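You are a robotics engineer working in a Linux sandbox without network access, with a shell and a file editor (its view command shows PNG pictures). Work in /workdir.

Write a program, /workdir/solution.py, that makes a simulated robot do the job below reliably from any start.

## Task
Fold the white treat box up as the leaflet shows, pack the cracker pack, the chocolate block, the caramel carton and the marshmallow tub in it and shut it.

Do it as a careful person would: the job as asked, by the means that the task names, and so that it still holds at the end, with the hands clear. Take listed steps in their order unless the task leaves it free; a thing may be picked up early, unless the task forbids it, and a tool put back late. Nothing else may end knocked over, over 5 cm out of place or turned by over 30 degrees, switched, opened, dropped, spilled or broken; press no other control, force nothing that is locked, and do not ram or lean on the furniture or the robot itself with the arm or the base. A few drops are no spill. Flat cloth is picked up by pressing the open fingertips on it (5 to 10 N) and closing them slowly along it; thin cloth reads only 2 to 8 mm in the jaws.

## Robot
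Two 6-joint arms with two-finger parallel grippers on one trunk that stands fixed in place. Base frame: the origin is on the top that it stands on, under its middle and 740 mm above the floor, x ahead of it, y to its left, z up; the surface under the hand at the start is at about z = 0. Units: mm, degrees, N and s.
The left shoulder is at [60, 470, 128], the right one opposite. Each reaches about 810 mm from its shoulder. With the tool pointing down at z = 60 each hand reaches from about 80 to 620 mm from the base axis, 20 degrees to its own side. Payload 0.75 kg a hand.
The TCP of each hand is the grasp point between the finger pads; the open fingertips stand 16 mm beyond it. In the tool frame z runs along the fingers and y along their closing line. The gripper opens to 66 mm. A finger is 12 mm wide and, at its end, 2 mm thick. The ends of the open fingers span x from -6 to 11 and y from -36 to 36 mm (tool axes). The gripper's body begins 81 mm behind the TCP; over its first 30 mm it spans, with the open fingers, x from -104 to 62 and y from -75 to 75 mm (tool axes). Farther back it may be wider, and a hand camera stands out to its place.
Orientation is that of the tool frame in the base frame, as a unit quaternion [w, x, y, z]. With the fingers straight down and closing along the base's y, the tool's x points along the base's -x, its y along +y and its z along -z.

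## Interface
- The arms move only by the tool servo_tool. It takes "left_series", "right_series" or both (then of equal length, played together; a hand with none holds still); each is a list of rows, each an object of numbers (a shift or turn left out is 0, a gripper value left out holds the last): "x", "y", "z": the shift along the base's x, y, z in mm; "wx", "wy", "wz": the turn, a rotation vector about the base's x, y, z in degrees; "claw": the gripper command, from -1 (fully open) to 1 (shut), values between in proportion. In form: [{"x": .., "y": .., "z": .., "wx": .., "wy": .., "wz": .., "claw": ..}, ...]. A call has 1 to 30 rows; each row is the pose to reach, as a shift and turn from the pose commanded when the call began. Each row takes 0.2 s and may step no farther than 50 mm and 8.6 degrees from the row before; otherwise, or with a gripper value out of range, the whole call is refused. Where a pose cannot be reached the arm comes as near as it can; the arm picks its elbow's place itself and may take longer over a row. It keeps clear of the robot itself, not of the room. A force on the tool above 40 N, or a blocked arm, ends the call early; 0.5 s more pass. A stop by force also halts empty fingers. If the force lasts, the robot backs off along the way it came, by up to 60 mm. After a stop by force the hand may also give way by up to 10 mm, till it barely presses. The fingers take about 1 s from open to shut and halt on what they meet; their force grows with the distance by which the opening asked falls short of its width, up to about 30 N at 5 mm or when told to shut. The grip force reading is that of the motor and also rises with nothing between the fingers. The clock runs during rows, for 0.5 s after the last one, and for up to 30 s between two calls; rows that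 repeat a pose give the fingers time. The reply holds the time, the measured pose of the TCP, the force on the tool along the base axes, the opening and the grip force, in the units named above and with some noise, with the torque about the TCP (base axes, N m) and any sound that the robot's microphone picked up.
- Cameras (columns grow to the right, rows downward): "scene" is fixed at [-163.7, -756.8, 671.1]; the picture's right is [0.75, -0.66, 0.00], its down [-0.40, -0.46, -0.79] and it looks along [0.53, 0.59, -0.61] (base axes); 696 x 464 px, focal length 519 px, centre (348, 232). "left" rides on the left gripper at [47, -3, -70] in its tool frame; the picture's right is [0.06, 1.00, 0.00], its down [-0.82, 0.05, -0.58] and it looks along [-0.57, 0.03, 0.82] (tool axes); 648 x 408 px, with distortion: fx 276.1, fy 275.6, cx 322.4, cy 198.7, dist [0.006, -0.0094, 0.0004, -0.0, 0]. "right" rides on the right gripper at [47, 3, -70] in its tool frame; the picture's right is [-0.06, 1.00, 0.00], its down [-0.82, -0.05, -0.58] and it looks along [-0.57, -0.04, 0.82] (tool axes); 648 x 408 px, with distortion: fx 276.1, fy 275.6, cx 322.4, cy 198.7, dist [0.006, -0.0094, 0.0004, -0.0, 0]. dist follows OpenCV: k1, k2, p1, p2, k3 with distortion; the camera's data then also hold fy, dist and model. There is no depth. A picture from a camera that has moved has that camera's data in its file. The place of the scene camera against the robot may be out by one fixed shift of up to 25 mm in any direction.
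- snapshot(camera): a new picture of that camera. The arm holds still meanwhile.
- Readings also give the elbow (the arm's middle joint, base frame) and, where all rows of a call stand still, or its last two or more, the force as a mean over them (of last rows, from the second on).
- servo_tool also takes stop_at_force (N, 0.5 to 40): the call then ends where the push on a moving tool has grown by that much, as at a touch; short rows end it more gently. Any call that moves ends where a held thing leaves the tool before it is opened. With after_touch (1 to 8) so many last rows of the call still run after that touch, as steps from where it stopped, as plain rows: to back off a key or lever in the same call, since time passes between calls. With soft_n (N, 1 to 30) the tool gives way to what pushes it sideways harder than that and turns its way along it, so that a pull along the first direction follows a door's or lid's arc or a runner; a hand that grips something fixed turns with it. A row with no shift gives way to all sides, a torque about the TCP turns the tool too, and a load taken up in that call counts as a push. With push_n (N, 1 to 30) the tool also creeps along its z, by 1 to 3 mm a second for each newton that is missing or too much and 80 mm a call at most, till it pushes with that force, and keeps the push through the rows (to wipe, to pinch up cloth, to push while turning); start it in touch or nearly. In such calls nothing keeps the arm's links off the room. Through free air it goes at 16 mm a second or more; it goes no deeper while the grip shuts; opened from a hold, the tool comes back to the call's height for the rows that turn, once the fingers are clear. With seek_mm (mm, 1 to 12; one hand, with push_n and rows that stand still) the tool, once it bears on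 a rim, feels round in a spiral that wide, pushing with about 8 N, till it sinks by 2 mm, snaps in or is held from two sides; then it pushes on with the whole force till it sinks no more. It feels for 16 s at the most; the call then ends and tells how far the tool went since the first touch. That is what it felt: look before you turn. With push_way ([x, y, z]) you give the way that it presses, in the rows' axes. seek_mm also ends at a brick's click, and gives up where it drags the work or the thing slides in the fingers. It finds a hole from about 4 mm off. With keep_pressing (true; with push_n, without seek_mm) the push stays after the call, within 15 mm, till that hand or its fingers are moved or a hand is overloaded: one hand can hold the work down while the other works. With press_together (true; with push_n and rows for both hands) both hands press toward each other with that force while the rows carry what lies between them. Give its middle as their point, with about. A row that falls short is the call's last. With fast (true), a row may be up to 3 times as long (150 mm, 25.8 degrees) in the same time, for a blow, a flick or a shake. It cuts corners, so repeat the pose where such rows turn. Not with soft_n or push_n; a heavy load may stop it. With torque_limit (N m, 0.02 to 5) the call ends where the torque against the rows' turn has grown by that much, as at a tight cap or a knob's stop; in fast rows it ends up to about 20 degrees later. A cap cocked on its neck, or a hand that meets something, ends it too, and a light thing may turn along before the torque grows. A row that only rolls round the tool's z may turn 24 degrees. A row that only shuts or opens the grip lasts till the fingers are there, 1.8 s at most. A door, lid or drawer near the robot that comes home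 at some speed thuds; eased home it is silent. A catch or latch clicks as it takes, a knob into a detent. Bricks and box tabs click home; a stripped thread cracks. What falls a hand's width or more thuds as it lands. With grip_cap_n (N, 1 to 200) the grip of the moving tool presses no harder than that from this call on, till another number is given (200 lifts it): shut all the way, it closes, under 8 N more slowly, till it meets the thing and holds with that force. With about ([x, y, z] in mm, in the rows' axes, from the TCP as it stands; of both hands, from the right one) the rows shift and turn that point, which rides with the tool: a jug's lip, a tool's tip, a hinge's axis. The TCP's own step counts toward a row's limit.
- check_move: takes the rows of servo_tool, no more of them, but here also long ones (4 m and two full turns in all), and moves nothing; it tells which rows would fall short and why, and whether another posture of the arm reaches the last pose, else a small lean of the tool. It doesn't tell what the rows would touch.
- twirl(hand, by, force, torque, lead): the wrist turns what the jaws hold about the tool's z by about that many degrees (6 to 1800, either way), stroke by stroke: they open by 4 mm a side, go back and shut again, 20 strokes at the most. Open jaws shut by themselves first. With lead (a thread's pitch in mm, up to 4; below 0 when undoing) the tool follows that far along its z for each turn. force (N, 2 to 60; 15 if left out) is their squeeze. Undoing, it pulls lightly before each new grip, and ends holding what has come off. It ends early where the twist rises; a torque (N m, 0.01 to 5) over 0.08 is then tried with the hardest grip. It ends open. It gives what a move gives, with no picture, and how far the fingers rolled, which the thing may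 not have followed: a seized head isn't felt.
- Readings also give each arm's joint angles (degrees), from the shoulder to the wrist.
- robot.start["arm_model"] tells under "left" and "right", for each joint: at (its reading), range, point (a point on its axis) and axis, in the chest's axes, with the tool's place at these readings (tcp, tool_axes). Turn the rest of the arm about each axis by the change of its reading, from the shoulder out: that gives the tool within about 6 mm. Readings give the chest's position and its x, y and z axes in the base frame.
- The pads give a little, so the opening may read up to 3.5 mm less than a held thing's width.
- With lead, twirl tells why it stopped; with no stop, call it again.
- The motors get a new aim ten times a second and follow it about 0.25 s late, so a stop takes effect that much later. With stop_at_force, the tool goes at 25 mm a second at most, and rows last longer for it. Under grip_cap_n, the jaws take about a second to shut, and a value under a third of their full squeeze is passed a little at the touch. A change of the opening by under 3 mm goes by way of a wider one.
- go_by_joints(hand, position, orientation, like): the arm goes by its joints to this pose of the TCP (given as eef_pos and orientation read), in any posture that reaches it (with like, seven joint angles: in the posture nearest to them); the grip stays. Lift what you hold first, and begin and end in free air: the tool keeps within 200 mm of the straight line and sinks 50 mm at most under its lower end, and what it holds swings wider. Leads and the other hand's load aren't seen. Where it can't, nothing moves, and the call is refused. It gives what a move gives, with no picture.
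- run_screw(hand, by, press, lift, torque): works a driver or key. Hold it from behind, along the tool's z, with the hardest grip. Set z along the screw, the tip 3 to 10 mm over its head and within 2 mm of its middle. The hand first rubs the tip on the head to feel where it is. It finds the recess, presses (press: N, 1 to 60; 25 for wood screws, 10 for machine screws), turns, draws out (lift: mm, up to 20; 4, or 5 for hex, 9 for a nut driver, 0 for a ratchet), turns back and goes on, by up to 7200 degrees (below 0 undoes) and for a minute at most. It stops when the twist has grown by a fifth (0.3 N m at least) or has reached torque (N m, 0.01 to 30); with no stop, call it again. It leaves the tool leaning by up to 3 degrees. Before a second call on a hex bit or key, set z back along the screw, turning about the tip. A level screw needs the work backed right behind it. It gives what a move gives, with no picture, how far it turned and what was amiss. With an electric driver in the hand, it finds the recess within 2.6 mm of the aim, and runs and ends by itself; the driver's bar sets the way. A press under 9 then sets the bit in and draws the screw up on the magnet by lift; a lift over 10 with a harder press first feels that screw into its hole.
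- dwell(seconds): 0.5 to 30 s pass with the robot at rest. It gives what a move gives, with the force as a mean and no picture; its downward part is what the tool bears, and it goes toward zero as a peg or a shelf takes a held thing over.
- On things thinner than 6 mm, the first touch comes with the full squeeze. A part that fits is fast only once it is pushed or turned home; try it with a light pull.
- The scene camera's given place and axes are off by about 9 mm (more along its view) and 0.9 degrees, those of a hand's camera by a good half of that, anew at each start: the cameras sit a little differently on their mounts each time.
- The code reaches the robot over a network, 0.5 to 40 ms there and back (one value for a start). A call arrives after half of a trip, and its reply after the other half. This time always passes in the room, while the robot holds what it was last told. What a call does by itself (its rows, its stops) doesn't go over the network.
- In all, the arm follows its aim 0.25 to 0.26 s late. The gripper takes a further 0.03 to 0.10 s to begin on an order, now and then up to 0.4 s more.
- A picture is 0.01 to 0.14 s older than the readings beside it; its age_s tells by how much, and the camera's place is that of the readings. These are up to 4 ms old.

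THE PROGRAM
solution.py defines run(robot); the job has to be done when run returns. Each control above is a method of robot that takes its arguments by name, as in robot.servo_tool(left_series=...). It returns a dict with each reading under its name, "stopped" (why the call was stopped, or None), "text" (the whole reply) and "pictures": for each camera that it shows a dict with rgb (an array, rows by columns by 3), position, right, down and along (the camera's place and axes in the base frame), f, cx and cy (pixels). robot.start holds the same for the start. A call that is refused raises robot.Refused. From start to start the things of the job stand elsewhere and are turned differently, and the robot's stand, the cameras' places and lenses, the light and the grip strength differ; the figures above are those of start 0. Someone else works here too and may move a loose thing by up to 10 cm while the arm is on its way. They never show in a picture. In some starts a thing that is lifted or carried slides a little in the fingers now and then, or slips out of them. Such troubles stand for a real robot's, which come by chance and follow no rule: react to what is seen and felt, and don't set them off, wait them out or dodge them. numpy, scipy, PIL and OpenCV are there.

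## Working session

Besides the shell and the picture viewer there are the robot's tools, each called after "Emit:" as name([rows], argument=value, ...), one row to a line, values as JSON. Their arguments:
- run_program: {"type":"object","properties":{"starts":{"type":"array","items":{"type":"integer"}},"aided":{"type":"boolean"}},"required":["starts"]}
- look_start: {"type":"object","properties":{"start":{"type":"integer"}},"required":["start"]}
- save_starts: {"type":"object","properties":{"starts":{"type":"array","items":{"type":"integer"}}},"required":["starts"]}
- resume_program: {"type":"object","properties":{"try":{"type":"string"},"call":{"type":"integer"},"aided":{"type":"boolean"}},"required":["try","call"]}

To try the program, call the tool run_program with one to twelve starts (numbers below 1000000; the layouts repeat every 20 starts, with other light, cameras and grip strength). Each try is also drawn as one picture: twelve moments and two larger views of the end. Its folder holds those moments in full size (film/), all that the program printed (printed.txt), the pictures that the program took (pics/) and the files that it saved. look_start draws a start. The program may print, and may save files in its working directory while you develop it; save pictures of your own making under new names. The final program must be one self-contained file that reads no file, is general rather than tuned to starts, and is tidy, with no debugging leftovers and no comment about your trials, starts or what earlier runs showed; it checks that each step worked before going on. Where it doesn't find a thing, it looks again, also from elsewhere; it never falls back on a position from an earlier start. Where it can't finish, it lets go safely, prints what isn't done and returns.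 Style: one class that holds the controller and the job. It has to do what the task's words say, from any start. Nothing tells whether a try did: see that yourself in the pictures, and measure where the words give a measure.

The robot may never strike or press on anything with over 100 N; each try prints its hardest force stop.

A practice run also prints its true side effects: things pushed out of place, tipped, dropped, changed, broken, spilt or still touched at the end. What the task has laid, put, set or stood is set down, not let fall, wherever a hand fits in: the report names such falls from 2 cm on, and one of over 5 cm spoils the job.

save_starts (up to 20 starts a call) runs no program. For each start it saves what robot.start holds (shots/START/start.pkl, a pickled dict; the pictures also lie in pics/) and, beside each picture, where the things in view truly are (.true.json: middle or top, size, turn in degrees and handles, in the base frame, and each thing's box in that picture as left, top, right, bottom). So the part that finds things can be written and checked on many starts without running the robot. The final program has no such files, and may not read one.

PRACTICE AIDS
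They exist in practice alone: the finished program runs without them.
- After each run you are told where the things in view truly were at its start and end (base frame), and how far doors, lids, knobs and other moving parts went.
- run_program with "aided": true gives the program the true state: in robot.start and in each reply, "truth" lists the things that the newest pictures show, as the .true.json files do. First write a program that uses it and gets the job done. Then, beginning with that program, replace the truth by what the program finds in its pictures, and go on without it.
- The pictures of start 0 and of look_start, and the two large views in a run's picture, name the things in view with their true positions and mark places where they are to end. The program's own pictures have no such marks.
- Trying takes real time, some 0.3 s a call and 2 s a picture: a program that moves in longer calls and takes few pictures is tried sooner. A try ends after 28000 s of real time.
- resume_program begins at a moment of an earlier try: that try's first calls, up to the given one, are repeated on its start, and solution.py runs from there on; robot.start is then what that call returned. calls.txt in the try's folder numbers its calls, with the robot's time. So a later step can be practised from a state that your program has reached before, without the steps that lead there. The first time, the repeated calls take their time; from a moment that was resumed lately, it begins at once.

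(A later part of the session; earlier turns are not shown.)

Emit:
run_program(starts=[359,341,342,345,347,350,351,354,355,343,344,356], aided=true)

```text
start 359: the program ran to its end; ended at 2310 s after 1265 calls; force stops 3, the hardest at 43 N; side effects: none; picture: runs/073_start359/film.png
truly, at the start (base frame, mm): white treat box middle [228.0, -153.0, 2.0], turned 150.0 degrees; cracker pack middle [142.0, 115.0, 15.0], turned -90.0 degrees; white treat box inside top [227.0, -155.0, 3.0], turned 150.0 degrees; chocolate block middle [312.0, 176.0, 10.0], turned 168.0 degrees; caramel carton middle [506.0, 138.0, 15.0], turned 88.0 degrees; marshmallow tub middle [371.0, 49.0, 18.0], turned 84.0 degrees; white treat box left side middle [328.0, -211.0, 2.0], turned to 0.0 degrees (shut 90.0, open 0.0); white treat box left front ear middle [389.0, -105.0, 2.0], turned to -0.0 degrees (shut 90.0, open 0.0); box leaflet middle [578.0, -139.0, 133.0], turned -91.0 degrees; white treat box front wall middle [288.0, -49.0, 2.0], turned to -0.0 degrees (shut 90.0, open 0.0); white treat box wall top middle [302.0, -25.0, 2.0], turned to -0.0 degrees (shut 90.0, open 0.0); white treat box inner wall middle [315.0, -2.0, 2.0], turned to 0.0 degrees (shut 90.0, open 0.0); white treat box left back ear middle [267.0, -315.0, 2.0], turned to 0.0 degrees (shut 90.0, open 0.0); white treat box back wall middle [167.0, -258.0, 2.0], turned to -0.0 degrees (shut 90.0, open 0.0); white treat box right front ear middle [189.0, 11.0, 2.0], turned to -0.0 degrees (shut 90.0, open 0.0); white treat box right side middle [127.0, -95.0, 2.0], turned to 0.0 degrees (shut 90.0, open 0.0)
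truly, at the end (base frame, mm): white treat box inside top [291.0, 85.0, 3.0], turned -179.0 degrees; white treat box wall top middle [289.0, 180.0, 50.0], turned to 87.9 degrees (shut 90.0, open 0.0); palm crown middle [230.0, 440.0, 13.0], turned -90.0 degrees; white treat box front wall middle [289.0, 183.0, 26.0], turned to 89.4 degrees (shut 90.0, open 0.0); white treat box inner wall middle [289.0, 176.0, 26.0], turned to 91.3 degrees (shut 90.0, open 0.0); white treat box lid flap middle [289.0, 172.0, 23.0], turned to 85.2 degrees (shut 90.0, open 0.0); coconut collar middle [350.0, 440.0, 15.0], turned -90.0 degrees; small trunk ring middle [210.0, 545.0, 8.0], turned -90.0 degrees; medium trunk ring middle [290.0, 545.0, 8.0], turned -90.0 degrees; white treat box lid middle [291.0, 79.0, 46.0], turned to 94.5 degrees (shut 90.0, open 0.0); white treat box right side middle [200.0, 84.0, 26.0], turned to 89.6 degrees (shut 90.0, open 0.0); white treat box right lid wing middle [204.0, 80.0, 27.0], turned to 89.7 degrees (shut 90.0, open 0.0); top shoot middle [460.0, 477.0, 29.0], turned -90.0 degrees; large trunk ring middle [375.0, 545.0, 8.0], turned -90.0 degrees; white treat box left lid wing middle [376.0, 84.0, 27.0], turned to 97.6 degrees (shut 90.0, open 0.0); white treat box left side middle [383.0, 89.0, 26.0], turned to 89.6 degrees (shut 90.0, open 0.0)
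truly, parts that move: white treat box left side turns from 90 (shut) to 0 (open) degrees: 0 at the start, 0 to 149.2 on the way, 89.6 at the end; white treat box left front ear turns from 90 (shut) to 0 (open) degrees: -0 at the start, -28.5 to 172 on the way, 89.6 at the end; white treat box front wall turns from 90 (shut) to 0 (open) degrees: -0 at the start, -0.2 to 90.1 on the way, 89.4 at the end; white treat box wall top turns from 90 (shut) to 0 (open) degrees: -0 at the start, -1.4 to 97.6 on the way, 87.9 at the end; white treat box inner wall turns from 90 (shut) to 0 (open) degrees: 0 at the start, -0.1 to 109.8 on the way, 91.3 at the end; white treat box left back ear turns from 90 (shut) to 0 (open) degrees: 0 at the start, -28.6 to 172 on the way, 90.1 at the end; white treat box back wall turns from 90 (shut) to 0 (open) degrees: -0 at the start, -0.4 to 90.5 on the way, 87.5 at the end; white treat box right front ear turns from 90 (shut) to 0 (open) degrees: -0 at the start, -30.3 to 172 on the way, 89.6 at the end

start 341: the program ran to its end; ended at 2246 s after 1216 calls; force stops 1, the hardest at 42 N; side effects: none; picture: runs/073_start341/film.png
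truly, at the start (base frame, mm): white treat box middle [153.0, -191.0, 2.0], turned 170.0 degrees; cracker pack middle [220.0, 80.0, 15.0], turned -123.0 degrees; white treat box inside top [153.0, -192.0, 3.0], turned 170.0 degrees; chocolate block middle [247.0, 212.0, 10.0], turned 99.0 degrees; caramel carton middle [362.0, 268.0, 15.0], turned -88.0 degrees; marshmallow tub middle [360.0, -4.0, 18.0], turned -44.0 degrees; white treat box left front ear middle [288.0, -90.0, 2.0], turned to -0.0 degrees (shut 90.0, open 0.0); white treat box wall top middle [179.0, -45.0, 2.0], turned to -0.0 degrees (shut 90.0, open 0.0); white treat box front wall middle [174.0, -72.0, 2.0], turned to -0.0 degrees (shut 90.0, open 0.0); white treat box inner wall middle [184.0, -18.0, 2.0], turned to 0.0 degrees (shut 90.0, open 0.0); white treat box left side middle [267.0, -211.0, 2.0], turned to 0.0 degrees (shut 90.0, open 0.0); box leaflet middle [532.0, -169.0, 133.0], turned -89.0 degrees; coconut collar middle [300.0, 390.0, 15.0], turned -90.0 degrees; white treat box right front ear middle [61.0, -50.0, 2.0], turned to -0.0 degrees (shut 90.0, open 0.0); top shoot middle [410.0, 427.0, 29.0], turned -90.0 degrees; palm crown middle [180.0, 390.0, 13.0], turned -90.0 degrees
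truly, at the end (base frame, mm): white treat box wall top middle [292.0, 178.0, 50.0], turned to 88.4 degrees (shut 90.0, open 0.0); coconut collar middle [300.0, 390.0, 15.0], turned -90.0 degrees; palm crown middle [180.0, 390.0, 13.0], turned -90.0 degrees; white treat box front wall middle [292.0, 181.0, 26.0], turned to 89.4 degrees (shut 90.0, open 0.0); white treat box inner wall middle [292.0, 174.0, 26.0], turned to 90.7 degrees (shut 90.0, open 0.0); white treat box lid flap middle [292.0, 170.0, 23.0], turned to 85.9 degrees (shut 90.0, open 0.0); medium trunk ring middle [240.0, 495.0, 8.0], turned -90.0 degrees; top shoot middle [410.0, 427.0, 29.0], turned -90.0 degrees; large trunk ring middle [325.0, 495.0, 8.0], turned -90.0 degrees; small trunk ring middle [160.0, 495.0, 8.0], turned -90.0 degrees; small coconut middle [410.0, 479.0, 21.0], turned -90.0 degrees; white treat box lid middle [295.0, 78.0, 46.0], turned to 93.9 degrees (shut 90.0, open 0.0); white treat box right side middle [203.0, 82.0, 26.0], turned to 89.5 degrees (shut 90.0, open 0.0); white treat box right lid wing middle [207.0, 78.0, 27.0], turned to 89.9 degrees (shut 90.0, open 0.0); coconut holder middle [410.0, 505.0, 7.0], turned -90.0 degrees; small coconut middle [410.0, 531.0, 21.0], turned -90.0 degrees
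truly, parts that move: white treat box left front ear turns from 90 (shut) to 0 (open) degrees: -0 at the start, -30.1 to 172 on the way, 89.6 at the end; white treat box wall top turns from 90 (shut) to 0 (open) degrees: -0 at the start, -1.8 to 97.2 on the way, 88.4 at the end; white treat box front wall turns from 90 (shut) to 0 (open) degrees: -0 at the start, -0.2 to 90.1 on the way, 89.4 at the end; white treat box inner wall turns from 90 (shut) to 0 (open) degrees: 0 at the start, 0 to 110.1 on the way, 90.7 at the end; white treat box left side turns from 90 (shut) to 0 (open) degrees: 0 at the start, 0 to 149.6 on the way, 89.5 at the end; white treat box right front ear turns from 90 (shut) to 0 (open) degrees: -0 at the start, -28.4 to 172 on the way, 89.6 at the end; white treat box left back ear turns from 90 (shut) to 0 (open) degrees: 0 at the start, -30.4 to 171.3 on the way, 91.4 at the end; white treat box left lid wing turns from 90 (shut) to 0 (open) degrees: 0 at the start, 0 to 172 on the way, 94.9 at the end

start 342: the program ran to its end; ended at 2313 s after 1256 calls; force stops 1, the hardest at 40 N; side effects: none; picture: runs/073_start342/film.png
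truly, at the start (base frame, mm): white treat box middle [235.0, -217.0, 2.0], turned -157.0 degrees; cracker pack middle [438.0, 182.0, 15.0], turned 121.0 degrees; white treat box inside top [236.0, -219.0, 3.0], turned -157.0 degrees; chocolate block middle [175.0, 133.0, 10.0], turned -17.0 degrees; caramel carton middle [342.0, 43.0, 15.0], turned 113.0 degrees; marshmallow tub middle [471.0, 73.0, 18.0], turned 74.0 degrees; white treat box left side middle [341.0, -171.0, 2.0], turned to 0.0 degrees (shut 90.0, open 0.0); white treat box left back ear middle [389.0, -282.0, 2.0], turned to 0.0 degrees (shut 90.0, open 0.0); white treat box left front ear middle [292.0, -59.0, 2.0], turned to -0.0 degrees (shut 90.0, open 0.0); box leaflet middle [587.0, -285.0, 133.0], turned -92.0 degrees; white treat box back wall middle [283.0, -328.0, 2.0], turned to -0.0 degrees (shut 90.0, open 0.0); white treat box front wall middle [187.0, -107.0, 2.0], turned to -0.0 degrees (shut 90.0, open 0.0); white treat box left lid wing middle [427.0, -395.0, 2.0], turned to 0.0 degrees (shut 90.0, open 0.0); white treat box wall top middle [176.0, -81.0, 2.0], turned to -0.0 degrees (shut 90.0, open 0.0); white treat box inner wall middle [165.0, -57.0, 2.0], turned to 0.0 degrees (shut 90.0, open 0.0); white treat box lid middle [329.0, -434.0, 2.0], turned to 0.0 degrees (shut 90.0, open 0.0)
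truly, at the end (base frame, mm): white treat box inside top [297.0, 79.0, 3.0], turned -179.0 degrees; palm crown middle [230.0, 340.0, 13.0], turned -90.0 degrees; white treat box wall top middle [295.0, 175.0, 50.0], turned to 88.9 degrees (shut 90.0, open 0.0); coconut collar middle [350.0, 340.0, 15.0], turned -90.0 degrees; medium trunk ring middle [290.0, 445.0, 8.0], turned -90.0 degrees; small trunk ring middle [210.0, 445.0, 8.0], turned -90.0 degrees; white treat box front wall middle [295.0, 178.0, 26.0], turned to 89.4 degrees (shut 90.0, open 0.0); white treat box inner wall middle [295.0, 171.0, 26.0], turned to 90.2 degrees (shut 90.0, open 0.0); white treat box lid flap middle [295.0, 166.0, 23.0], turned to 85.3 degrees (shut 90.0, open 0.0); large trunk ring middle [375.0, 445.0, 8.0], turned -90.0 degrees; top shoot middle [460.0, 377.0, 29.0], turned -90.0 degrees; medium trunk ring middle [290.0, 530.0, 8.0], turned -90.0 degrees; small trunk ring middle [210.0, 530.0, 8.0], turned -90.0 degrees; small coconut middle [460.0, 429.0, 21.0], turned -90.0 degrees; white treat box lid middle [297.0, 74.0, 46.0], turned to 94.4 degrees (shut 90.0, open 0.0); large trunk ring middle [375.0, 530.0, 8.0], turned -90.0 degrees
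truly, parts that move: white treat box left side turns from 90 (shut) to 0 (open) degrees: 0 at the start, 0 to 152.1 on the way, 89.6 at the end; white treat box left back ear turns from 90 (shut) to 0 (open) degrees: 0 at the start, -39.9 to 172 on the way, 91.7 at the end; white treat box left front ear turns from 90 (shut) to 0 (open) degrees: -0 at the start, -39.8 to 172 on the way, 89.6 at the end; white treat box back wall turns from 90 (shut) to 0 (open) degrees: -0 at the start, -1.1 to 90.6 on the way, 87.6 at the end; white treat box front wall turns from 90 (shut) to 0 (open) degrees: -0 at the start, -0.2 to 91.1 on the way, 89.4 at the end; white treat box left lid wing turns from 90 (shut) to 0 (open) degrees: 0 at the start, 0 to 172 on the way, 93.2 at the end; white treat box wall top turns from 90 (shut) to 0 (open) degrees: -0 at the start, -1.9 to 97.1 on the way, 88.9 at the end; white treat box inner wall turns from 90 (shut) to 0 (open) degrees: 0 at the start, 0 to 110 on the way, 90.2 at the end

start 345: the program ran to its end; ended at 2437 s after 1329 calls; force stops 1, the hardest at 40 N; side effects: none; picture: runs/073_start345/film.png
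truly, at the start (base frame, mm): white treat box middle [258.0, -138.0, 2.0], turned -156.0 degrees; cracker pack middle [290.0, 191.0, 15.0], turned -57.0 degrees; white treat box inside top [259.0, -139.0, 3.0], turned -156.0 degrees; chocolate block middle [301.0, 284.0, 10.0], turned 168.0 degrees; caramel carton middle [428.0, 179.0, 15.0], turned -39.0 degrees; marshmallow tub middle [59.0, 137.0, 18.0], turned -31.0 degrees; white treat box left front ear middle [314.0, 21.0, 2.0], turned to -0.0 degrees (shut 90.0, open 0.0); white treat box left side middle [364.0, -91.0, 2.0], turned to 0.0 degrees (shut 90.0, open 0.0); white treat box front wall middle [209.0, -27.0, 2.0], turned to -0.0 degrees (shut 90.0, open 0.0); white treat box wall top middle [198.0, -2.0, 2.0], turned to -0.0 degrees (shut 90.0, open 0.0); white treat box inner wall middle [187.0, 22.0, 2.0], turned to 0.0 degrees (shut 90.0, open 0.0); box leaflet middle [592.0, -92.0, 133.0], turned -90.0 degrees; white treat box left back ear middle [413.0, -201.0, 2.0], turned to 0.0 degrees (shut 90.0, open 0.0); white treat box back wall middle [307.0, -248.0, 2.0], turned to -0.0 degrees (shut 90.0, open 0.0); white treat box right front ear middle [103.0, -73.0, 2.0], turned to -0.0 degrees (shut 90.0, open 0.0); white treat box right side middle [153.0, -184.0, 2.0], turned to 0.0 degrees (shut 90.0, open 0.0)
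truly, at the end (base frame, mm): white treat box inside top [295.0, 82.0, 3.0], turned -179.0 degrees; white treat box wall top middle [294.0, 177.0, 50.0], turned to 88.7 degrees (shut 90.0, open 0.0); palm crown middle [230.0, 440.0, 13.0], turned -90.0 degrees; white treat box front wall middle [294.0, 180.0, 26.0], turned to 89.4 degrees (shut 90.0, open 0.0); white treat box inner wall middle [294.0, 173.0, 26.0], turned to 90.4 degrees (shut 90.0, open 0.0); white treat box lid flap middle [294.0, 169.0, 23.0], turned to 85.9 degrees (shut 90.0, open 0.0); coconut collar middle [350.0, 440.0, 15.0], turned -90.0 degrees; medium trunk ring middle [290.0, 545.0, 8.0], turned -90.0 degrees; small trunk ring middle [210.0, 545.0, 8.0], turned -90.0 degrees; white treat box lid middle [295.0, 77.0, 46.0], turned to 94.0 degrees (shut 90.0, open 0.0); white treat box right side middle [203.0, 83.0, 26.0], turned to 89.6 degrees (shut 90.0, open 0.0); white treat box right lid wing middle [207.0, 79.0, 27.0], turned to 89.5 degrees (shut 90.0, open 0.0); top shoot middle [460.0, 477.0, 29.0], turned -90.0 degrees; large trunk ring middle [375.0, 545.0, 8.0], turned -90.0 degrees; white treat box left lid wing middle [380.0, 80.0, 27.0], turned to 94.8 degrees (shut 90.0, open 0.0); white treat box left side middle [386.0, 84.0, 26.0], turned to 89.6 degrees (shut 90.0, open 0.0)
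truly, parts that move: white treat box left front ear turns from 90 (shut) to 0 (open) degrees: -0 at the start, -33.1 to 172 on the way, 89.6 at the end; white treat box left side turns from 90 (shut) to 0 (open) degrees: 0 at the start, 0 to 150.4 on the way, 89.6 at the end; white treat box front wall turns from 90 (shut) to 0 (open) degrees: -0 at the start, -0.2 to 90.5 on the way, 89.4 at the end; white treat box wall top turns from 90 (shut) to 0 (open) degrees: -0 at the start, -1.3 to 97.7 on the way, 88.7 at the end; white treat box inner wall turns from 90 (shut) to 0 (open) degrees: 0 at the start, -0.1 to 110.5 on the way, 90.4 at the end; white treat box left back ear turns from 90 (shut) to 0 (open) degrees: 0 at the start, -33.2 to 172 on the way, 99.9 at the end; white treat box back wall turns from 90 (shut) to 0 (open) degrees: -0 at the start, -0.3 to 90.6 on the way, 88.1 at the end; white treat box right front ear turns from 90 (shut) to 0 (open) degrees: -0 at the start, -28.2 to 172 on the way, 89.6 at the end

start 347: the program ran to its end; ended at 2674 s after 1470 calls; force stops 3, the hardest at 45 N; side effects: none; picture: runs/073_start347/film.png
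truly, at the start (base frame, mm): white treat box middle [239.0, -193.0, 2.0], turned 167.0 degrees; cracker pack middle [493.0, 166.0, 15.0], turned 114.0 degrees; white treat box inside top [239.0, -195.0, 3.0], turned 167.0 degrees; chocolate block middle [345.0, 208.0, 10.0], turned -172.0 degrees; caramel carton middle [394.0, 36.0, 15.0], turned -178.0 degrees; marshmallow tub middle [220.0, 194.0, 18.0], turned -21.0 degrees; white treat box front wall middle [266.0, -76.0, 2.0], turned to -0.0 degrees (shut 90.0, open 0.0); white treat box wall top middle [272.0, -49.0, 2.0], turned to -0.0 degrees (shut 90.0, open 0.0); white treat box inner wall middle [278.0, -23.0, 2.0], turned to 0.0 degrees (shut 90.0, open 0.0); white treat box left front ear middle [379.0, -100.0, 2.0], turned to -0.0 degrees (shut 90.0, open 0.0); white treat box right front ear middle [154.0, -48.0, 2.0], turned to -0.0 degrees (shut 90.0, open 0.0); white treat box left side middle [352.0, -219.0, 2.0], turned to 0.0 degrees (shut 90.0, open 0.0); white treat box right side middle [126.0, -167.0, 2.0], turned to 0.0 degrees (shut 90.0, open 0.0); coconut collar middle [350.0, 390.0, 15.0], turned -90.0 degrees; white treat box back wall middle [212.0, -311.0, 2.0], turned to -0.0 degrees (shut 90.0, open 0.0); palm crown middle [230.0, 390.0, 13.0], turned -90.0 degrees
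truly, at the end (base frame, mm): white treat box inside top [297.0, 107.0, 3.0], turned -180.0 degrees; white treat box wall top middle [297.0, 202.0, 50.0], turned to 84.5 degrees (shut 90.0, open 0.0); palm crown middle [230.0, 390.0, 13.0], turned -90.0 degrees; white treat box front wall middle [297.0, 206.0, 26.0], turned to 89.4 degrees (shut 90.0, open 0.0); white treat box inner wall middle [297.0, 199.0, 27.0], turned to 94.6 degrees (shut 90.0, open 0.0); coconut collar middle [350.0, 390.0, 15.0], turned -90.0 degrees; white treat box lid flap middle [297.0, 194.0, 23.0], turned to 85.2 degrees (shut 90.0, open 0.0); medium trunk ring middle [290.0, 495.0, 8.0], turned -90.0 degrees; small trunk ring middle [210.0, 495.0, 8.0], turned -90.0 degrees; white treat box lid middle [297.0, 102.0, 46.0], turned to 94.5 degrees (shut 90.0, open 0.0); large trunk ring middle [375.0, 495.0, 8.0], turned -90.0 degrees; top shoot middle [460.0, 427.0, 29.0], turned -90.0 degrees; white treat box right side middle [206.0, 109.0, 26.0], turned to 89.6 degrees (shut 90.0, open 0.0); white treat box right lid wing middle [210.0, 104.0, 27.0], turned to 89.6 degrees (shut 90.0, open 0.0); small coconut middle [460.0, 479.0, 21.0], turned -90.0 degrees; white treat box left side middle [389.0, 109.0, 26.0], turned to 89.6 degrees (shut 90.0, open 0.0)
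truly, parts that move: white treat box front wall turns from 90 (shut) to 0 (open) degrees: -0 at the start, -0.2 to 89.9 on the way, 89.4 at the end; white treat box wall top turns from 90 (shut) to 0 (open) degrees: -0 at the start, -0.4 to 97.2 on the way, 84.5 at the end; white treat box inner wall turns from 90 (shut) to 0 (open) degrees: 0 at the start, 0 to 108.6 on the way, 94.6 at the end; white treat box left front ear turns from 90 (shut) to 0 (open) degrees: -0 at the start, -34.2 to 172 on the way, 89.6 at the end; white treat box right front ear turns from 90 (shut) to 0 (open) degrees: -0 at the start, -24.6 to 172 on the way, 89.6 at the end; white treat box left side turns from 90 (shut) to 0 (open) degrees: 0 at the start, 0 to 150.3 on the way, 89.6 at the end; white treat box right side turns from 90 (shut) to 0 (open) degrees: 0 at the start, 0 to 147.8 on the way, 89.6 at the end; white treat box back wall turns from 90 (shut) to 0 (open) degrees: -0 at the start, -0.4 to 90.6 on the way, 87.6 at the end

start 350: the program ran to its end; ended at 2309 s after 1293 calls; force stops 0; side effects: none; picture: runs/073_start350/film.png
truly, at the start (base frame, mm): white treat box middle [231.0, -58.0, 2.0], turned 179.0 degrees; cracker pack middle [262.0, 212.0, 15.0], turned -36.0 degrees; white treat box inside top [231.0, -59.0, 3.0], turned 179.0 degrees; chocolate block middle [365.0, 211.0, 10.0], turned -32.0 degrees; caramel carton middle [356.0, 350.0, 15.0], turned -102.0 degrees; marshmallow tub middle [55.0, 145.0, 18.0], turned 95.0 degrees; white treat box left side middle [347.0, -59.0, 2.0], turned to 0.0 degrees (shut 90.0, open 0.0); white treat box front wall middle [232.0, 63.0, 2.0], turned to -0.0 degrees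 (shut 90.0, open 0.0); white treat box left front ear middle [348.0, 64.0, 2.0], turned to -0.0 degrees (shut 90.0, open 0.0); white treat box wall top middle [233.0, 90.0, 2.0], turned to -0.0 degrees (shut 90.0, open 0.0); white treat box inner wall middle [233.0, 117.0, 2.0], turned to 0.0 degrees (shut 90.0, open 0.0); white treat box right side middle [115.0, -57.0, 2.0], turned to 0.0 degrees (shut 90.0, open 0.0); white treat box left back ear middle [345.0, -179.0, 2.0], turned to 0.0 degrees (shut 90.0, open 0.0); white treat box back wall middle [230.0, -178.0, 2.0], turned to -0.0 degrees (shut 90.0, open 0.0); white treat box right front ear middle [117.0, 66.0, 2.0], turned to -0.0 degrees (shut 90.0, open 0.0); top shoot middle [460.0, 477.0, 29.0], turned -90.0 degrees
truly, at the end (base frame, mm): white treat box inside top [297.0, 77.0, 3.0], turned -179.0 degrees; white treat box wall top middle [295.0, 172.0, 50.0], turned to 88.5 degrees (shut 90.0, open 0.0); palm crown middle [230.0, 440.0, 13.0], turned -90.0 degrees; white treat box front wall middle [295.0, 175.0, 26.0], turned to 89.4 degrees (shut 90.0, open 0.0); white treat box inner wall middle [295.0, 168.0, 26.0], turned to 90.7 degrees (shut 90.0, open 0.0); coconut collar middle [350.0, 440.0, 15.0], turned -90.0 degrees; white treat box lid flap middle [295.0, 164.0, 23.0], turned to 86.5 degrees (shut 90.0, open 0.0); medium trunk ring middle [290.0, 545.0, 8.0], turned -90.0 degrees; small trunk ring middle [210.0, 545.0, 8.0], turned -90.0 degrees; white treat box lid middle [297.0, 73.0, 46.0], turned to 93.4 degrees (shut 90.0, open 0.0); top shoot middle [460.0, 477.0, 29.0], turned -90.0 degrees; white treat box right side middle [205.0, 77.0, 26.0], turned to 89.5 degrees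 (shut 90.0, open 0.0); white treat box right lid wing middle [210.0, 74.0, 27.0], turned to 89.8 degrees (shut 90.0, open 0.0); large trunk ring middle [375.0, 545.0, 8.0], turned -90.0 degrees; white treat box left lid wing middle [383.0, 77.0, 27.0], turned to 93.3 degrees (shut 90.0, open 0.0); white treat box left side middle [388.0, 80.0, 26.0], turned to 89.5 degrees (shut 90.0, open 0.0)
truly, parts that move: white treat box left side turns from 90 (shut) to 0 (open) degrees: 0 at the start, 0 to 150.1 on the way, 89.5 at the end; white treat box front wall turns from 90 (shut) to 0 (open) degrees: -0 at the start, -0.2 to 89.9 on the way, 89.4 at the end; white treat box left front ear turns from 90 (shut) to 0 (open) degrees: -0 at the start, -32.4 to 172 on the way, 89.6 at the end; white treat box wall top turns from 90 (shut) to 0 (open) degrees: -0 at the start, -0.1 to 97.1 on the way, 88.5 at the end; white treat box inner wall turns from 90 (shut) to 0 (open) degrees: 0 at the start, -1.4 to 109 on the way, 90.7 at the end; white treat box right side turns from 90 (shut) to 0 (open) degrees: 0 at the start, 0 to 152.9 on the way, 89.5 at the end; white treat box left back ear turns from 90 (shut) to 0 (open) degrees: 0 at the start, -32.6 to 172 on the way, 90.1 at the end; white treat box back wall turns from 90 (shut) to 0 (open) degrees: -0 at the start, -0.4 to 90.5 on the way, 88.7 at the end

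start 351: the program ran to its end; ended at 2312 s after 1265 calls; force stops 2, the hardest at 40 N; side effects: none; picture: runs/073_start351/film.png
truly, at the start (base frame, mm): white treat box middle [294.0, -83.0, 2.0], turned 167.0 degrees; cracker pack middle [224.0, 207.0, 15.0], turned -122.0 degrees; white treat box inside top [293.0, -85.0, 3.0], turned 167.0 degrees; chocolate block middle [102.0, 249.0, 10.0], turned -54.0 degrees; caramel carton middle [70.0, 122.0, 15.0], turned 176.0 degrees; marshmallow tub middle [399.0, 230.0, 18.0], turned 164.0 degrees; white treat box front wall middle [321.0, 35.0, 2.0], turned to -0.0 degrees (shut 90.0, open 0.0); white treat box right side middle [181.0, -57.0, 2.0], turned to 0.0 degrees (shut 90.0, open 0.0); white treat box wall top middle [327.0, 61.0, 2.0], turned to -0.0 degrees (shut 90.0, open 0.0); white treat box left side middle [406.0, -109.0, 2.0], turned to 0.0 degrees (shut 90.0, open 0.0); white treat box right front ear middle [209.0, 62.0, 2.0], turned to -0.0 degrees (shut 90.0, open 0.0); white treat box back wall middle [267.0, -201.0, 2.0], turned to -0.0 degrees (shut 90.0, open 0.0); white treat box inner wall middle [333.0, 87.0, 2.0], turned to 0.0 degrees (shut 90.0, open 0.0); white treat box left front ear middle [434.0, 10.0, 2.0], turned to -0.0 degrees (shut 90.0, open 0.0); white treat box right back ear middle [154.0, -174.0, 2.0], turned to 0.0 degrees (shut 90.0, open 0.0); white treat box left back ear middle [379.0, -226.0, 2.0], turned to 0.0 degrees (shut 90.0, open 0.0)
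truly, at the end (base frame, mm): white treat box inside top [292.0, 80.0, 3.0], turned -178.0 degrees; white treat box wall top middle [289.0, 175.0, 50.0], turned to 89.5 degrees (shut 90.0, open 0.0); palm crown middle [230.0, 440.0, 13.0], turned -90.0 degrees; white treat box front wall middle [289.0, 178.0, 26.0], turned to 89.4 degrees (shut 90.0, open 0.0); white treat box inner wall middle [289.0, 171.0, 26.0], turned to 89.7 degrees (shut 90.0, open 0.0); coconut collar middle [350.0, 440.0, 15.0], turned -90.0 degrees; white treat box lid flap middle [289.0, 167.0, 24.0], turned to 86.0 degrees (shut 90.0, open 0.0); small trunk ring middle [210.0, 545.0, 8.0], turned -90.0 degrees; medium trunk ring middle [290.0, 545.0, 8.0], turned -90.0 degrees; white treat box lid middle [292.0, 75.0, 47.0], turned to 93.8 degrees (shut 90.0, open 0.0); top shoot middle [460.0, 477.0, 29.0], turned -90.0 degrees; white treat box right side middle [200.0, 79.0, 26.0], turned to 89.5 degrees (shut 90.0, open 0.0); large trunk ring middle [375.0, 545.0, 8.0], turned -90.0 degrees; white treat box right lid wing middle [204.0, 75.0, 28.0], turned to 89.2 degrees (shut 90.0, open 0.0); white treat box left lid wing middle [377.0, 80.0, 28.0], turned to 93.8 degrees (shut 90.0, open 0.0); white treat box left side middle [383.0, 84.0, 26.0], turned to 89.5 degrees (shut 90.0, open 0.0)
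truly, parts that move: white treat box front wall turns from 90 (shut) to 0 (open) degrees: -0 at the start, -0.2 to 90.1 on the way, 89.4 at the end; white treat box right side turns from 90 (shut) to 0 (open) degrees: 0 at the start, 0 to 148.3 on the way, 89.5 at the end; white treat box wall top turns from 90 (shut) to 0 (open) degrees: -0 at the start, -1.7 to 97.4 on the way, 89.5 at the end; white treat box left side turns from 90 (shut) to 0 (open) degrees: 0 at the start, 0 to 149.3 on the way, 89.5 at the end; white treat box right front ear turns from 90 (shut) to 0 (open) degrees: -0 at the start, -25.5 to 172 on the way, 89.6 at the end; white treat box back wall turns from 90 (shut) to 0 (open) degrees: -0 at the start, -0.4 to 90.5 on the way, 88.1 at the end; white treat box inner wall turns from 90 (shut) to 0 (open) degrees: 0 at the start, -0.3 to 110 on the way, 89.7 at the end; white treat box left front ear turns from 90 (shut) to 0 (open) degrees: -0 at the start, -28.5 to 169.5 on the way, 89.6 at the end

start 354: the program ran to its end; ended at 2588 s after 1400 calls; force stops 0; side effects: none; picture: runs/073_start354/film.png
truly, at the start (base frame, mm): white treat box middle [300.0, -170.0, 2.0], turned 145.0 degrees; cracker pack middle [188.0, 26.0, 15.0], turned -46.0 degrees; white treat box inside top [299.0, -171.0, 3.0], turned 145.0 degrees; chocolate block middle [356.0, 96.0, 10.0], turned -133.0 degrees; caramel carton middle [194.0, 218.0, 15.0], turned 3.0 degrees; marshmallow tub middle [499.0, 60.0, 18.0], turned -171.0 degrees; white treat box front wall middle [370.0, -71.0, 2.0], turned to -0.0 degrees (shut 90.0, open 0.0); white treat box left side middle [395.0, -236.0, 2.0], turned to 0.0 degrees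 (shut 90.0, open 0.0); white treat box wall top middle [386.0, -49.0, 2.0], turned to -0.0 degrees (shut 90.0, open 0.0); white treat box right side middle [206.0, -103.0, 2.0], turned to 0.0 degrees (shut 90.0, open 0.0); white treat box left front ear middle [465.0, -136.0, 2.0], turned to -0.0 degrees (shut 90.0, open 0.0); white treat box inner wall middle [401.0, -27.0, 2.0], turned to 0.0 degrees (shut 90.0, open 0.0); white treat box back wall middle [231.0, -268.0, 2.0], turned to -0.0 degrees (shut 90.0, open 0.0); white treat box right front ear middle [277.0, -3.0, 2.0], turned to -0.0 degrees (shut 90.0, open 0.0); white treat box left back ear middle [325.0, -334.0, 2.0], turned to 0.0 degrees (shut 90.0, open 0.0); white treat box right back ear middle [137.0, -201.0, 2.0], turned to 0.0 degrees (shut 90.0, open 0.0)
truly, at the end (base frame, mm): white treat box inside top [298.0, 82.0, 3.0], turned -179.0 degrees; palm crown middle [230.0, 390.0, 13.0], turned -90.0 degrees; white treat box wall top middle [297.0, 178.0, 50.0], turned to 88.7 degrees (shut 90.0, open 0.0); coconut collar middle [350.0, 390.0, 15.0], turned -90.0 degrees; white treat box front wall middle [297.0, 181.0, 26.0], turned to 89.4 degrees (shut 90.0, open 0.0); white treat box inner wall middle [297.0, 174.0, 26.0], turned to 90.4 degrees (shut 90.0, open 0.0); white treat box lid flap middle [297.0, 170.0, 23.0], turned to 86.5 degrees (shut 90.0, open 0.0); medium trunk ring middle [290.0, 495.0, 8.0], turned -90.0 degrees; small trunk ring middle [210.0, 495.0, 8.0], turned -90.0 degrees; large trunk ring middle [375.0, 495.0, 8.0], turned -90.0 degrees; top shoot middle [460.0, 427.0, 29.0], turned -90.0 degrees; white treat box lid middle [298.0, 78.0, 46.0], turned to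 93.4 degrees (shut 90.0, open 0.0); white treat box right side middle [206.0, 83.0, 26.0], turned to 89.7 degrees (shut 90.0, open 0.0); small coconut middle [460.0, 479.0, 21.0], turned -90.0 degrees; white treat box right lid wing middle [211.0, 80.0, 27.0], turned to 89.3 degrees (shut 90.0, open 0.0); medium trunk ring middle [290.0, 580.0, 8.0], turned -90.0 degrees
truly, parts that move: white treat box front wall turns from 90 (shut) to 0 (open) degrees: -0 at the start, -0.2 to 90.6 on the way, 89.4 at the end; white treat box left side turns from 90 (shut) to 0 (open) degrees: 0 at the start, 0 to 149.4 on the way, 89.5 at the end; white treat box wall top turns from 90 (shut) to 0 (open) degrees: -0 at the start, -1.3 to 97.8 on the way, 88.7 at the end; white treat box right side turns from 90 (shut) to 0 (open) degrees: 0 at the start, 0 to 149.3 on the way, 89.7 at the end; white treat box left front ear turns from 90 (shut) to 0 (open) degrees: -0 at the start, -30.2 to 172 on the way, 89.6 at the end; white treat box inner wall turns from 90 (shut) to 0 (open) degrees: 0 at the start, 0 to 108.7 on the way, 90.4 at the end; white treat box back wall turns from 90 (shut) to 0 (open) degrees: -0 at the start, -0.2 to 90.6 on the way, 88.6 at the end; white treat box right front ear turns from 90 (shut) to 0 (open) degrees: -0 at the start, -29.1 to 169 on the way, 89.6 at the end

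start 355: the program ran to its end; ended at 2220 s after 1215 calls; force stops 2, the hardest at 40 N; side effects: none; picture: runs/073_start355/film.png
truly, at the start (base frame, mm): white treat box middle [232.0, -231.0, 2.0], turned 179.0 degrees; cracker pack middle [308.0, 24.0, 15.0], turned 85.0 degrees; white treat box inside top [232.0, -233.0, 3.0], turned 179.0 degrees; chocolate block middle [168.0, 202.0, 10.0], turned 101.0 degrees; caramel carton middle [430.0, 247.0, 15.0], turned -117.0 degrees; marshmallow tub middle [356.0, 130.0, 18.0], turned 36.0 degrees; white treat box left side middle [347.0, -233.0, 2.0], turned to 0.0 degrees (shut 90.0, open 0.0); white treat box left front ear middle [350.0, -111.0, 2.0], turned to -0.0 degrees (shut 90.0, open 0.0); box leaflet middle [583.0, -272.0, 133.0], turned -91.0 degrees; white treat box left back ear middle [345.0, -354.0, 2.0], turned to 0.0 degrees (shut 90.0, open 0.0); white treat box front wall middle [234.0, -110.0, 2.0], turned to -0.0 degrees (shut 90.0, open 0.0); white treat box wall top middle [235.0, -83.0, 2.0], turned to -0.0 degrees (shut 90.0, open 0.0); white treat box inner wall middle [235.0, -56.0, 2.0], turned to 0.0 degrees (shut 90.0, open 0.0); white treat box back wall middle [229.0, -352.0, 2.0], turned to -0.0 degrees (shut 90.0, open 0.0); coconut collar middle [350.0, 340.0, 15.0], turned -90.0 degrees; white treat box right side middle [116.0, -229.0, 2.0], turned to 0.0 degrees (shut 90.0, open 0.0)
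truly, at the end (base frame, mm): white treat box inside top [294.0, 78.0, 3.0], turned -179.0 degrees; palm crown middle [230.0, 340.0, 13.0], turned -90.0 degrees; white treat box wall top middle [292.0, 173.0, 50.0], turned to 89.5 degrees (shut 90.0, open 0.0); coconut collar middle [350.0, 340.0, 15.0], turned -90.0 degrees; small trunk ring middle [210.0, 445.0, 8.0], turned -90.0 degrees; medium trunk ring middle [290.0, 445.0, 8.0], turned -90.0 degrees; white treat box front wall middle [292.0, 177.0, 26.0], turned to 89.4 degrees (shut 90.0, open 0.0); white treat box inner wall middle [292.0, 170.0, 26.0], turned to 89.7 degrees (shut 90.0, open 0.0); white treat box lid flap middle [292.0, 165.0, 23.0], turned to 85.7 degrees (shut 90.0, open 0.0); large trunk ring middle [375.0, 445.0, 8.0], turned -90.0 degrees; top shoot middle [460.0, 377.0, 29.0], turned -90.0 degrees; small trunk ring middle [210.0, 530.0, 8.0], turned -90.0 degrees; medium trunk ring middle [290.0, 530.0, 8.0], turned -90.0 degrees; small coconut middle [460.0, 429.0, 21.0], turned -90.0 degrees; white treat box lid middle [294.0, 73.0, 46.0], turned to 94.1 degrees (shut 90.0, open 0.0); large trunk ring middle [375.0, 530.0, 8.0], turned -90.0 degrees
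truly, parts that move: white treat box left side turns from 90 (shut) to 0 (open) degrees: 0 at the start, 0 to 150.5 on the way, 89.6 at the end; white treat box left front ear turns from 90 (shut) to 0 (open) degrees: -0 at the start, -33.1 to 172 on the way, 89.6 at the end; white treat box left back ear turns from 90 (shut) to 0 (open) degrees: 0 at the start, -33.2 to 172 on the way, 92.3 at the end; white treat box front wall turns from 90 (shut) to 0 (open) degrees: -0 at the start, -0.2 to 90.4 on the way, 89.4 at the end; white treat box wall top turns from 90 (shut) to 0 (open) degrees: -0 at the start, -1.9 to 98 on the way, 89.5 at the end; white treat box inner wall turns from 90 (shut) to 0 (open) degrees: 0 at the start, 0 to 110.4 on the way, 89.7 at the end; white treat box back wall turns from 90 (shut) to 0 (open) degrees: -0 at the start, -0.5 to 90.6 on the way, 88 at the end; white treat box right side turns from 90 (shut) to 0 (open) degrees: 0 at the start, 0 to 149.6 on the way, 89.6 at the end

start 343: the program ran to its end; ended at 2401 s after 1306 calls; force stops 2, the hardest at 43 N; side effects: none; picture: runs/073_start343/film.png
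truly, at the start (base frame, mm): white treat box middle [247.0, -321.0, 2.0], turned 168.0 degrees; cracker pack middle [125.0, -3.0, 15.0], turned 34.0 degrees; white treat box inside top [246.0, -323.0, 3.0], turned 168.0 degrees; chocolate block middle [401.0, 74.0, 10.0], turned -84.0 degrees; caramel carton middle [72.0, 103.0, 15.0], turned 107.0 degrees; marshmallow tub middle [228.0, 22.0, 18.0], turned -22.0 degrees; small coconut middle [410.0, 431.0, 21.0], turned -90.0 degrees; box leaflet middle [530.0, -341.0, 133.0], turned -93.0 degrees; small coconut middle [410.0, 379.0, 21.0], turned -90.0 degrees; large trunk ring middle [325.0, 480.0, 8.0], turned -90.0 degrees; coconut holder middle [410.0, 405.0, 7.0], turned -90.0 degrees; palm leaflet middle [547.0, 620.0, 133.0], turned -90.0 degrees; white treat box left back ear middle [336.0, -462.0, 2.0], turned to 0.0 degrees (shut 90.0, open 0.0); large trunk ring middle [325.0, 395.0, 8.0], turned -90.0 degrees; top shoot middle [410.0, 327.0, 29.0], turned -90.0 degrees; white treat box left side middle [360.0, -345.0, 2.0], turned to 0.0 degrees (shut 90.0, open 0.0)
truly, at the end (base frame, mm): white treat box inside top [289.0, 80.0, 3.0], turned -179.0 degrees; medium trunk ring middle [240.0, 395.0, 8.0], turned -90.0 degrees; palm crown middle [180.0, 290.0, 13.0], turned -90.0 degrees; coconut collar middle [300.0, 290.0, 15.0], turned -90.0 degrees; white treat box wall top middle [288.0, 175.0, 50.0], turned to 90.4 degrees (shut 90.0, open 0.0); small trunk ring middle [160.0, 395.0, 8.0], turned -90.0 degrees; large trunk ring middle [325.0, 395.0, 8.0], turned -90.0 degrees; white treat box front wall middle [288.0, 178.0, 26.0], turned to 89.4 degrees (shut 90.0, open 0.0); white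 treat box inner wall middle [288.0, 171.0, 26.0], turned to 88.8 degrees (shut 90.0, open 0.0); top shoot middle [410.0, 327.0, 29.0], turned -90.0 degrees; white treat box lid flap middle [288.0, 167.0, 23.0], turned to 85.1 degrees (shut 90.0, open 0.0); medium trunk ring middle [240.0, 480.0, 8.0], turned -90.0 degrees; small coconut middle [410.0, 379.0, 21.0], turned -90.0 degrees; small trunk ring middle [160.0, 480.0, 8.0], turned -90.0 degrees; large trunk ring middle [325.0, 480.0, 8.0], turned -90.0 degrees; small coconut middle [410.0, 431.0, 21.0], turned -90.0 degrees
truly, parts that move: white treat box left back ear turns from 90 (shut) to 0 (open) degrees: 0 at the start, -41.5 to 169.6 on the way, 90.6 at the end; white treat box left side turns from 90 (shut) to 0 (open) degrees: 0 at the start, 0 to 152 on the way, 89.6 at the end; white treat box back wall turns from 90 (shut) to 0 (open) degrees: -0 at the start, -0.5 to 90.5 on the way, 87.5 at the end; white treat box right side turns from 90 (shut) to 0 (open) degrees: 0 at the start, 0 to 150 on the way, 89.6 at the end; white treat box front wall turns from 90 (shut) to 0 (open) degrees: -0 at the start, -0.2 to 90.4 on the way, 89.4 at the end; white treat box right back ear turns from 90 (shut) to 0 (open) degrees: 0 at the start, -31 to 172 on the way, 91.9 at the end; white treat box right front ear turns from 90 (shut) to 0 (open) degrees: -0 at the start, -30.8 to 172 on the way, 89.6 at the end; white treat box wall top turns from 90 (shut) to 0 (open) degrees: -0 at the start, -2 to 96.6 on the way, 90.4 at the end

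start 344: the program ran to its end; ended at 2214 s after 1388 calls; force stops 0; side effects: none; picture: runs/073_start344/film.png
truly, at the start (base frame, mm): white treat box middle [192.0, -269.0, 2.0], turned 177.0 degrees; cracker pack middle [263.0, 56.0, 15.0], turned -35.0 degrees; white treat box inside top [192.0, -271.0, 3.0], turned 177.0 degrees; chocolate block middle [392.0, -145.0, 10.0], turned -94.0 degrees; caramel carton middle [376.0, 75.0, 15.0], turned -71.0 degrees; marshmallow tub middle [463.0, 136.0, 18.0], turned 96.0 degrees; white treat box left front ear middle [314.0, -153.0, 2.0], turned to -0.0 degrees (shut 90.0, open 0.0); white treat box inner wall middle [201.0, -95.0, 2.0], turned to 0.0 degrees (shut 90.0, open 0.0); white treat box wall top middle [200.0, -121.0, 2.0], turned to -0.0 degrees (shut 90.0, open 0.0); white treat box front wall middle [198.0, -149.0, 2.0], turned to -0.0 degrees (shut 90.0, open 0.0); white treat box left side middle [307.0, -275.0, 2.0], turned to 0.0 degrees (shut 90.0, open 0.0); coconut collar middle [350.0, 290.0, 15.0], turned -90.0 degrees; white treat box left back ear middle [301.0, -395.0, 2.0], turned to 0.0 degrees (shut 90.0, open 0.0); palm crown middle [230.0, 290.0, 13.0], turned -90.0 degrees; white treat box back wall middle [186.0, -390.0, 2.0], turned to -0.0 degrees (shut 90.0, open 0.0); top shoot middle [460.0, 327.0, 29.0], turned -90.0 degrees
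truly, at the end (base frame, mm): white treat box middle [192.0, -269.0, 2.0], turned 177.0 degrees; cracker pack middle [270.0, 106.0, 26.0], turned -25.0 degrees; white treat box inside top [192.0, -271.0, 3.0], turned 177.0 degrees; chocolate block middle [392.0, -145.0, 10.0], turned -94.0 degrees; caramel carton middle [376.0, 75.0, 15.0], turned -71.0 degrees; marshmallow tub middle [463.0, 136.0, 18.0], turned 96.0 degrees; palm crown middle [230.0, 290.0, 13.0], turned -90.0 degrees; small trunk ring middle [210.0, 395.0, 8.0], turned -90.0 degrees; medium trunk ring middle [290.0, 395.0, 8.0], turned -90.0 degrees; white treat box front wall middle [198.0, -149.0, 2.0], turned to -0.0 degrees (shut 90.0, open 0.0); white treat box wall top middle [200.0, -121.0, 2.0], turned to -0.0 degrees (shut 90.0, open 0.0); coconut collar middle [350.0, 290.0, 15.0], turned -90.0 degrees; white treat box right side middle [76.0, -263.0, 2.0], turned to 0.0 degrees (shut 90.0, open 0.0); white treat box right front ear middle [83.0, -141.0, 2.0], turned to -0.0 degrees (shut 90.0, open 0.0); white treat box inner wall middle [201.0, -95.0, 2.0], turned to 0.0 degrees (shut 90.0, open 0.0); large trunk ring middle [375.0, 395.0, 8.0], turned -90.0 degrees
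truly, parts that move: white treat box left front ear turns from 90 (shut) to 0 (open) degrees: -0 at the start, -0 to -0 on the way, -0 at the end; white treat box inner wall turns from 90 (shut) to 0 (open) degrees: 0 at the start, 0 to 0 on the way, 0 at the end; white treat box wall top turns from 90 (shut) to 0 (open) degrees: -0 at the start, -0 to -0 on the way, -0 at the end; white treat box front wall turns from 90 (shut) to 0 (open) degrees: -0 at the start, -0 to -0 on the way, -0 at the end; white treat box left side turns from 90 (shut) to 0 (open) degrees: 0 at the start, 0 to 0 on the way, 0 at the end; white treat box left back ear turns from 90 (shut) to 0 (open) degrees: 0 at the start, 0 to 0 on the way, 0 at the end; white treat box back wall turns from 90 (shut) to 0 (open) degrees: -0 at the start, -0 to -0 on the way, -0 at the end; white treat box right side turns from 90 (shut) to 0 (open) degrees: 0 at the start, 0 to 0 on the way, 0 at the end

start 356: the program ran to its end; ended at 2453 s after 1325 calls; force stops 0; side effects: none; picture: runs/073_start356/film.png
truly, at the start (base frame, mm): white treat box middle [215.0, -195.0, 2.0], turned 151.0 degrees; cracker pack middle [108.0, 135.0, 15.0], turned 0.0 degrees; white treat box inside top [214.0, -197.0, 3.0], turned 151.0 degrees; chocolate block middle [365.0, 54.0, 10.0], turned -85.0 degrees; caramel carton middle [306.0, 185.0, 15.0], turned -73.0 degrees; marshmallow tub middle [407.0, 207.0, 18.0], turned -146.0 degrees; white treat box left front ear middle [375.0, -144.0, 2.0], turned to -0.0 degrees (shut 90.0, open 0.0); white treat box inner wall middle [300.0, -42.0, 2.0], turned to 0.0 degrees (shut 90.0, open 0.0); white treat box left side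 middle [316.0, -251.0, 2.0], turned to 0.0 degrees (shut 90.0, open 0.0); white treat box front wall middle [274.0, -89.0, 2.0], turned to -0.0 degrees (shut 90.0, open 0.0); box leaflet middle [537.0, -152.0, 133.0], turned -89.0 degrees; white treat box wall top middle [287.0, -65.0, 2.0], turned to -0.0 degrees (shut 90.0, open 0.0); white treat box right front ear middle [173.0, -32.0, 2.0], turned to -0.0 degrees (shut 90.0, open 0.0); white treat box left back ear middle [258.0, -356.0, 2.0], turned to 0.0 degrees (shut 90.0, open 0.0); white treat box right side middle [114.0, -139.0, 2.0], turned to 0.0 degrees (shut 90.0, open 0.0); white treat box back wall middle [156.0, -301.0, 2.0], turned to -0.0 degrees (shut 90.0, open 0.0)
truly, at the end (base frame, mm): coconut collar middle [300.0, 390.0, 15.0], turned -90.0 degrees; white treat box wall top middle [294.0, 178.0, 50.0], turned to 88.9 degrees (shut 90.0, open 0.0); palm crown middle [180.0, 390.0, 13.0], turned -90.0 degrees; white treat box front wall middle [294.0, 181.0, 26.0], turned to 89.4 degrees (shut 90.0, open 0.0); white treat box inner wall middle [294.0, 174.0, 26.0], turned to 90.3 degrees (shut 90.0, open 0.0); white treat box lid flap middle [294.0, 169.0, 24.0], turned to 85.4 degrees (shut 90.0, open 0.0); top shoot middle [410.0, 427.0, 29.0], turned -90.0 degrees; medium trunk ring middle [240.0, 495.0, 8.0], turned -90.0 degrees; large trunk ring middle [325.0, 495.0, 8.0], turned -90.0 degrees; small trunk ring middle [160.0, 495.0, 8.0], turned -90.0 degrees; small coconut middle [410.0, 479.0, 21.0], turned -90.0 degrees; white treat box lid middle [296.0, 77.0, 47.0], turned to 94.3 degrees (shut 90.0, open 0.0); coconut holder middle [410.0, 505.0, 7.0], turned -90.0 degrees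; white treat box right side middle [205.0, 82.0, 26.0], turned to 89.5 degrees (shut 90.0, open 0.0); white treat box right lid wing middle [209.0, 77.0, 28.0], turned to 89.6 degrees (shut 90.0, open 0.0); small coconut middle [410.0, 531.0, 21.0], turned -90.0 degrees
truly, parts that move: white treat box left front ear turns from 90 (shut) to 0 (open) degrees: -0 at the start, -32.7 to 172 on the way, 89.6 at the end; white treat box inner wall turns from 90 (shut) to 0 (open) degrees: 0 at the start, -0.1 to 108.7 on the way, 90.3 at the end; white treat box left side turns from 90 (shut) to 0 (open) degrees: 0 at the start, 0 to 150.2 on the way, 89.5 at the end; white treat box front wall turns from 90 (shut) to 0 (open) degrees: -0 at the start, -0.2 to 89.9 on the way, 89.4 at the end; white treat box wall top turns from 90 (shut) to 0 (open) degrees: -0 at the start, -2.6 to 97.1 on the way, 88.9 at the end; white treat box right front ear turns from 90 (shut) to 0 (open) degrees: -0 at the start, -27.9 to 172 on the way, 89.6 at the end; white treat box left back ear turns from 90 (shut) to 0 (open) degrees: 0 at the start, -32.9 to 172 on the way, 90.1 at the end; white treat box right side turns from 90 (shut) to 0 (open) degrees: 0 at the start, 0 to 149 on the way, 89.5 at the end
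```

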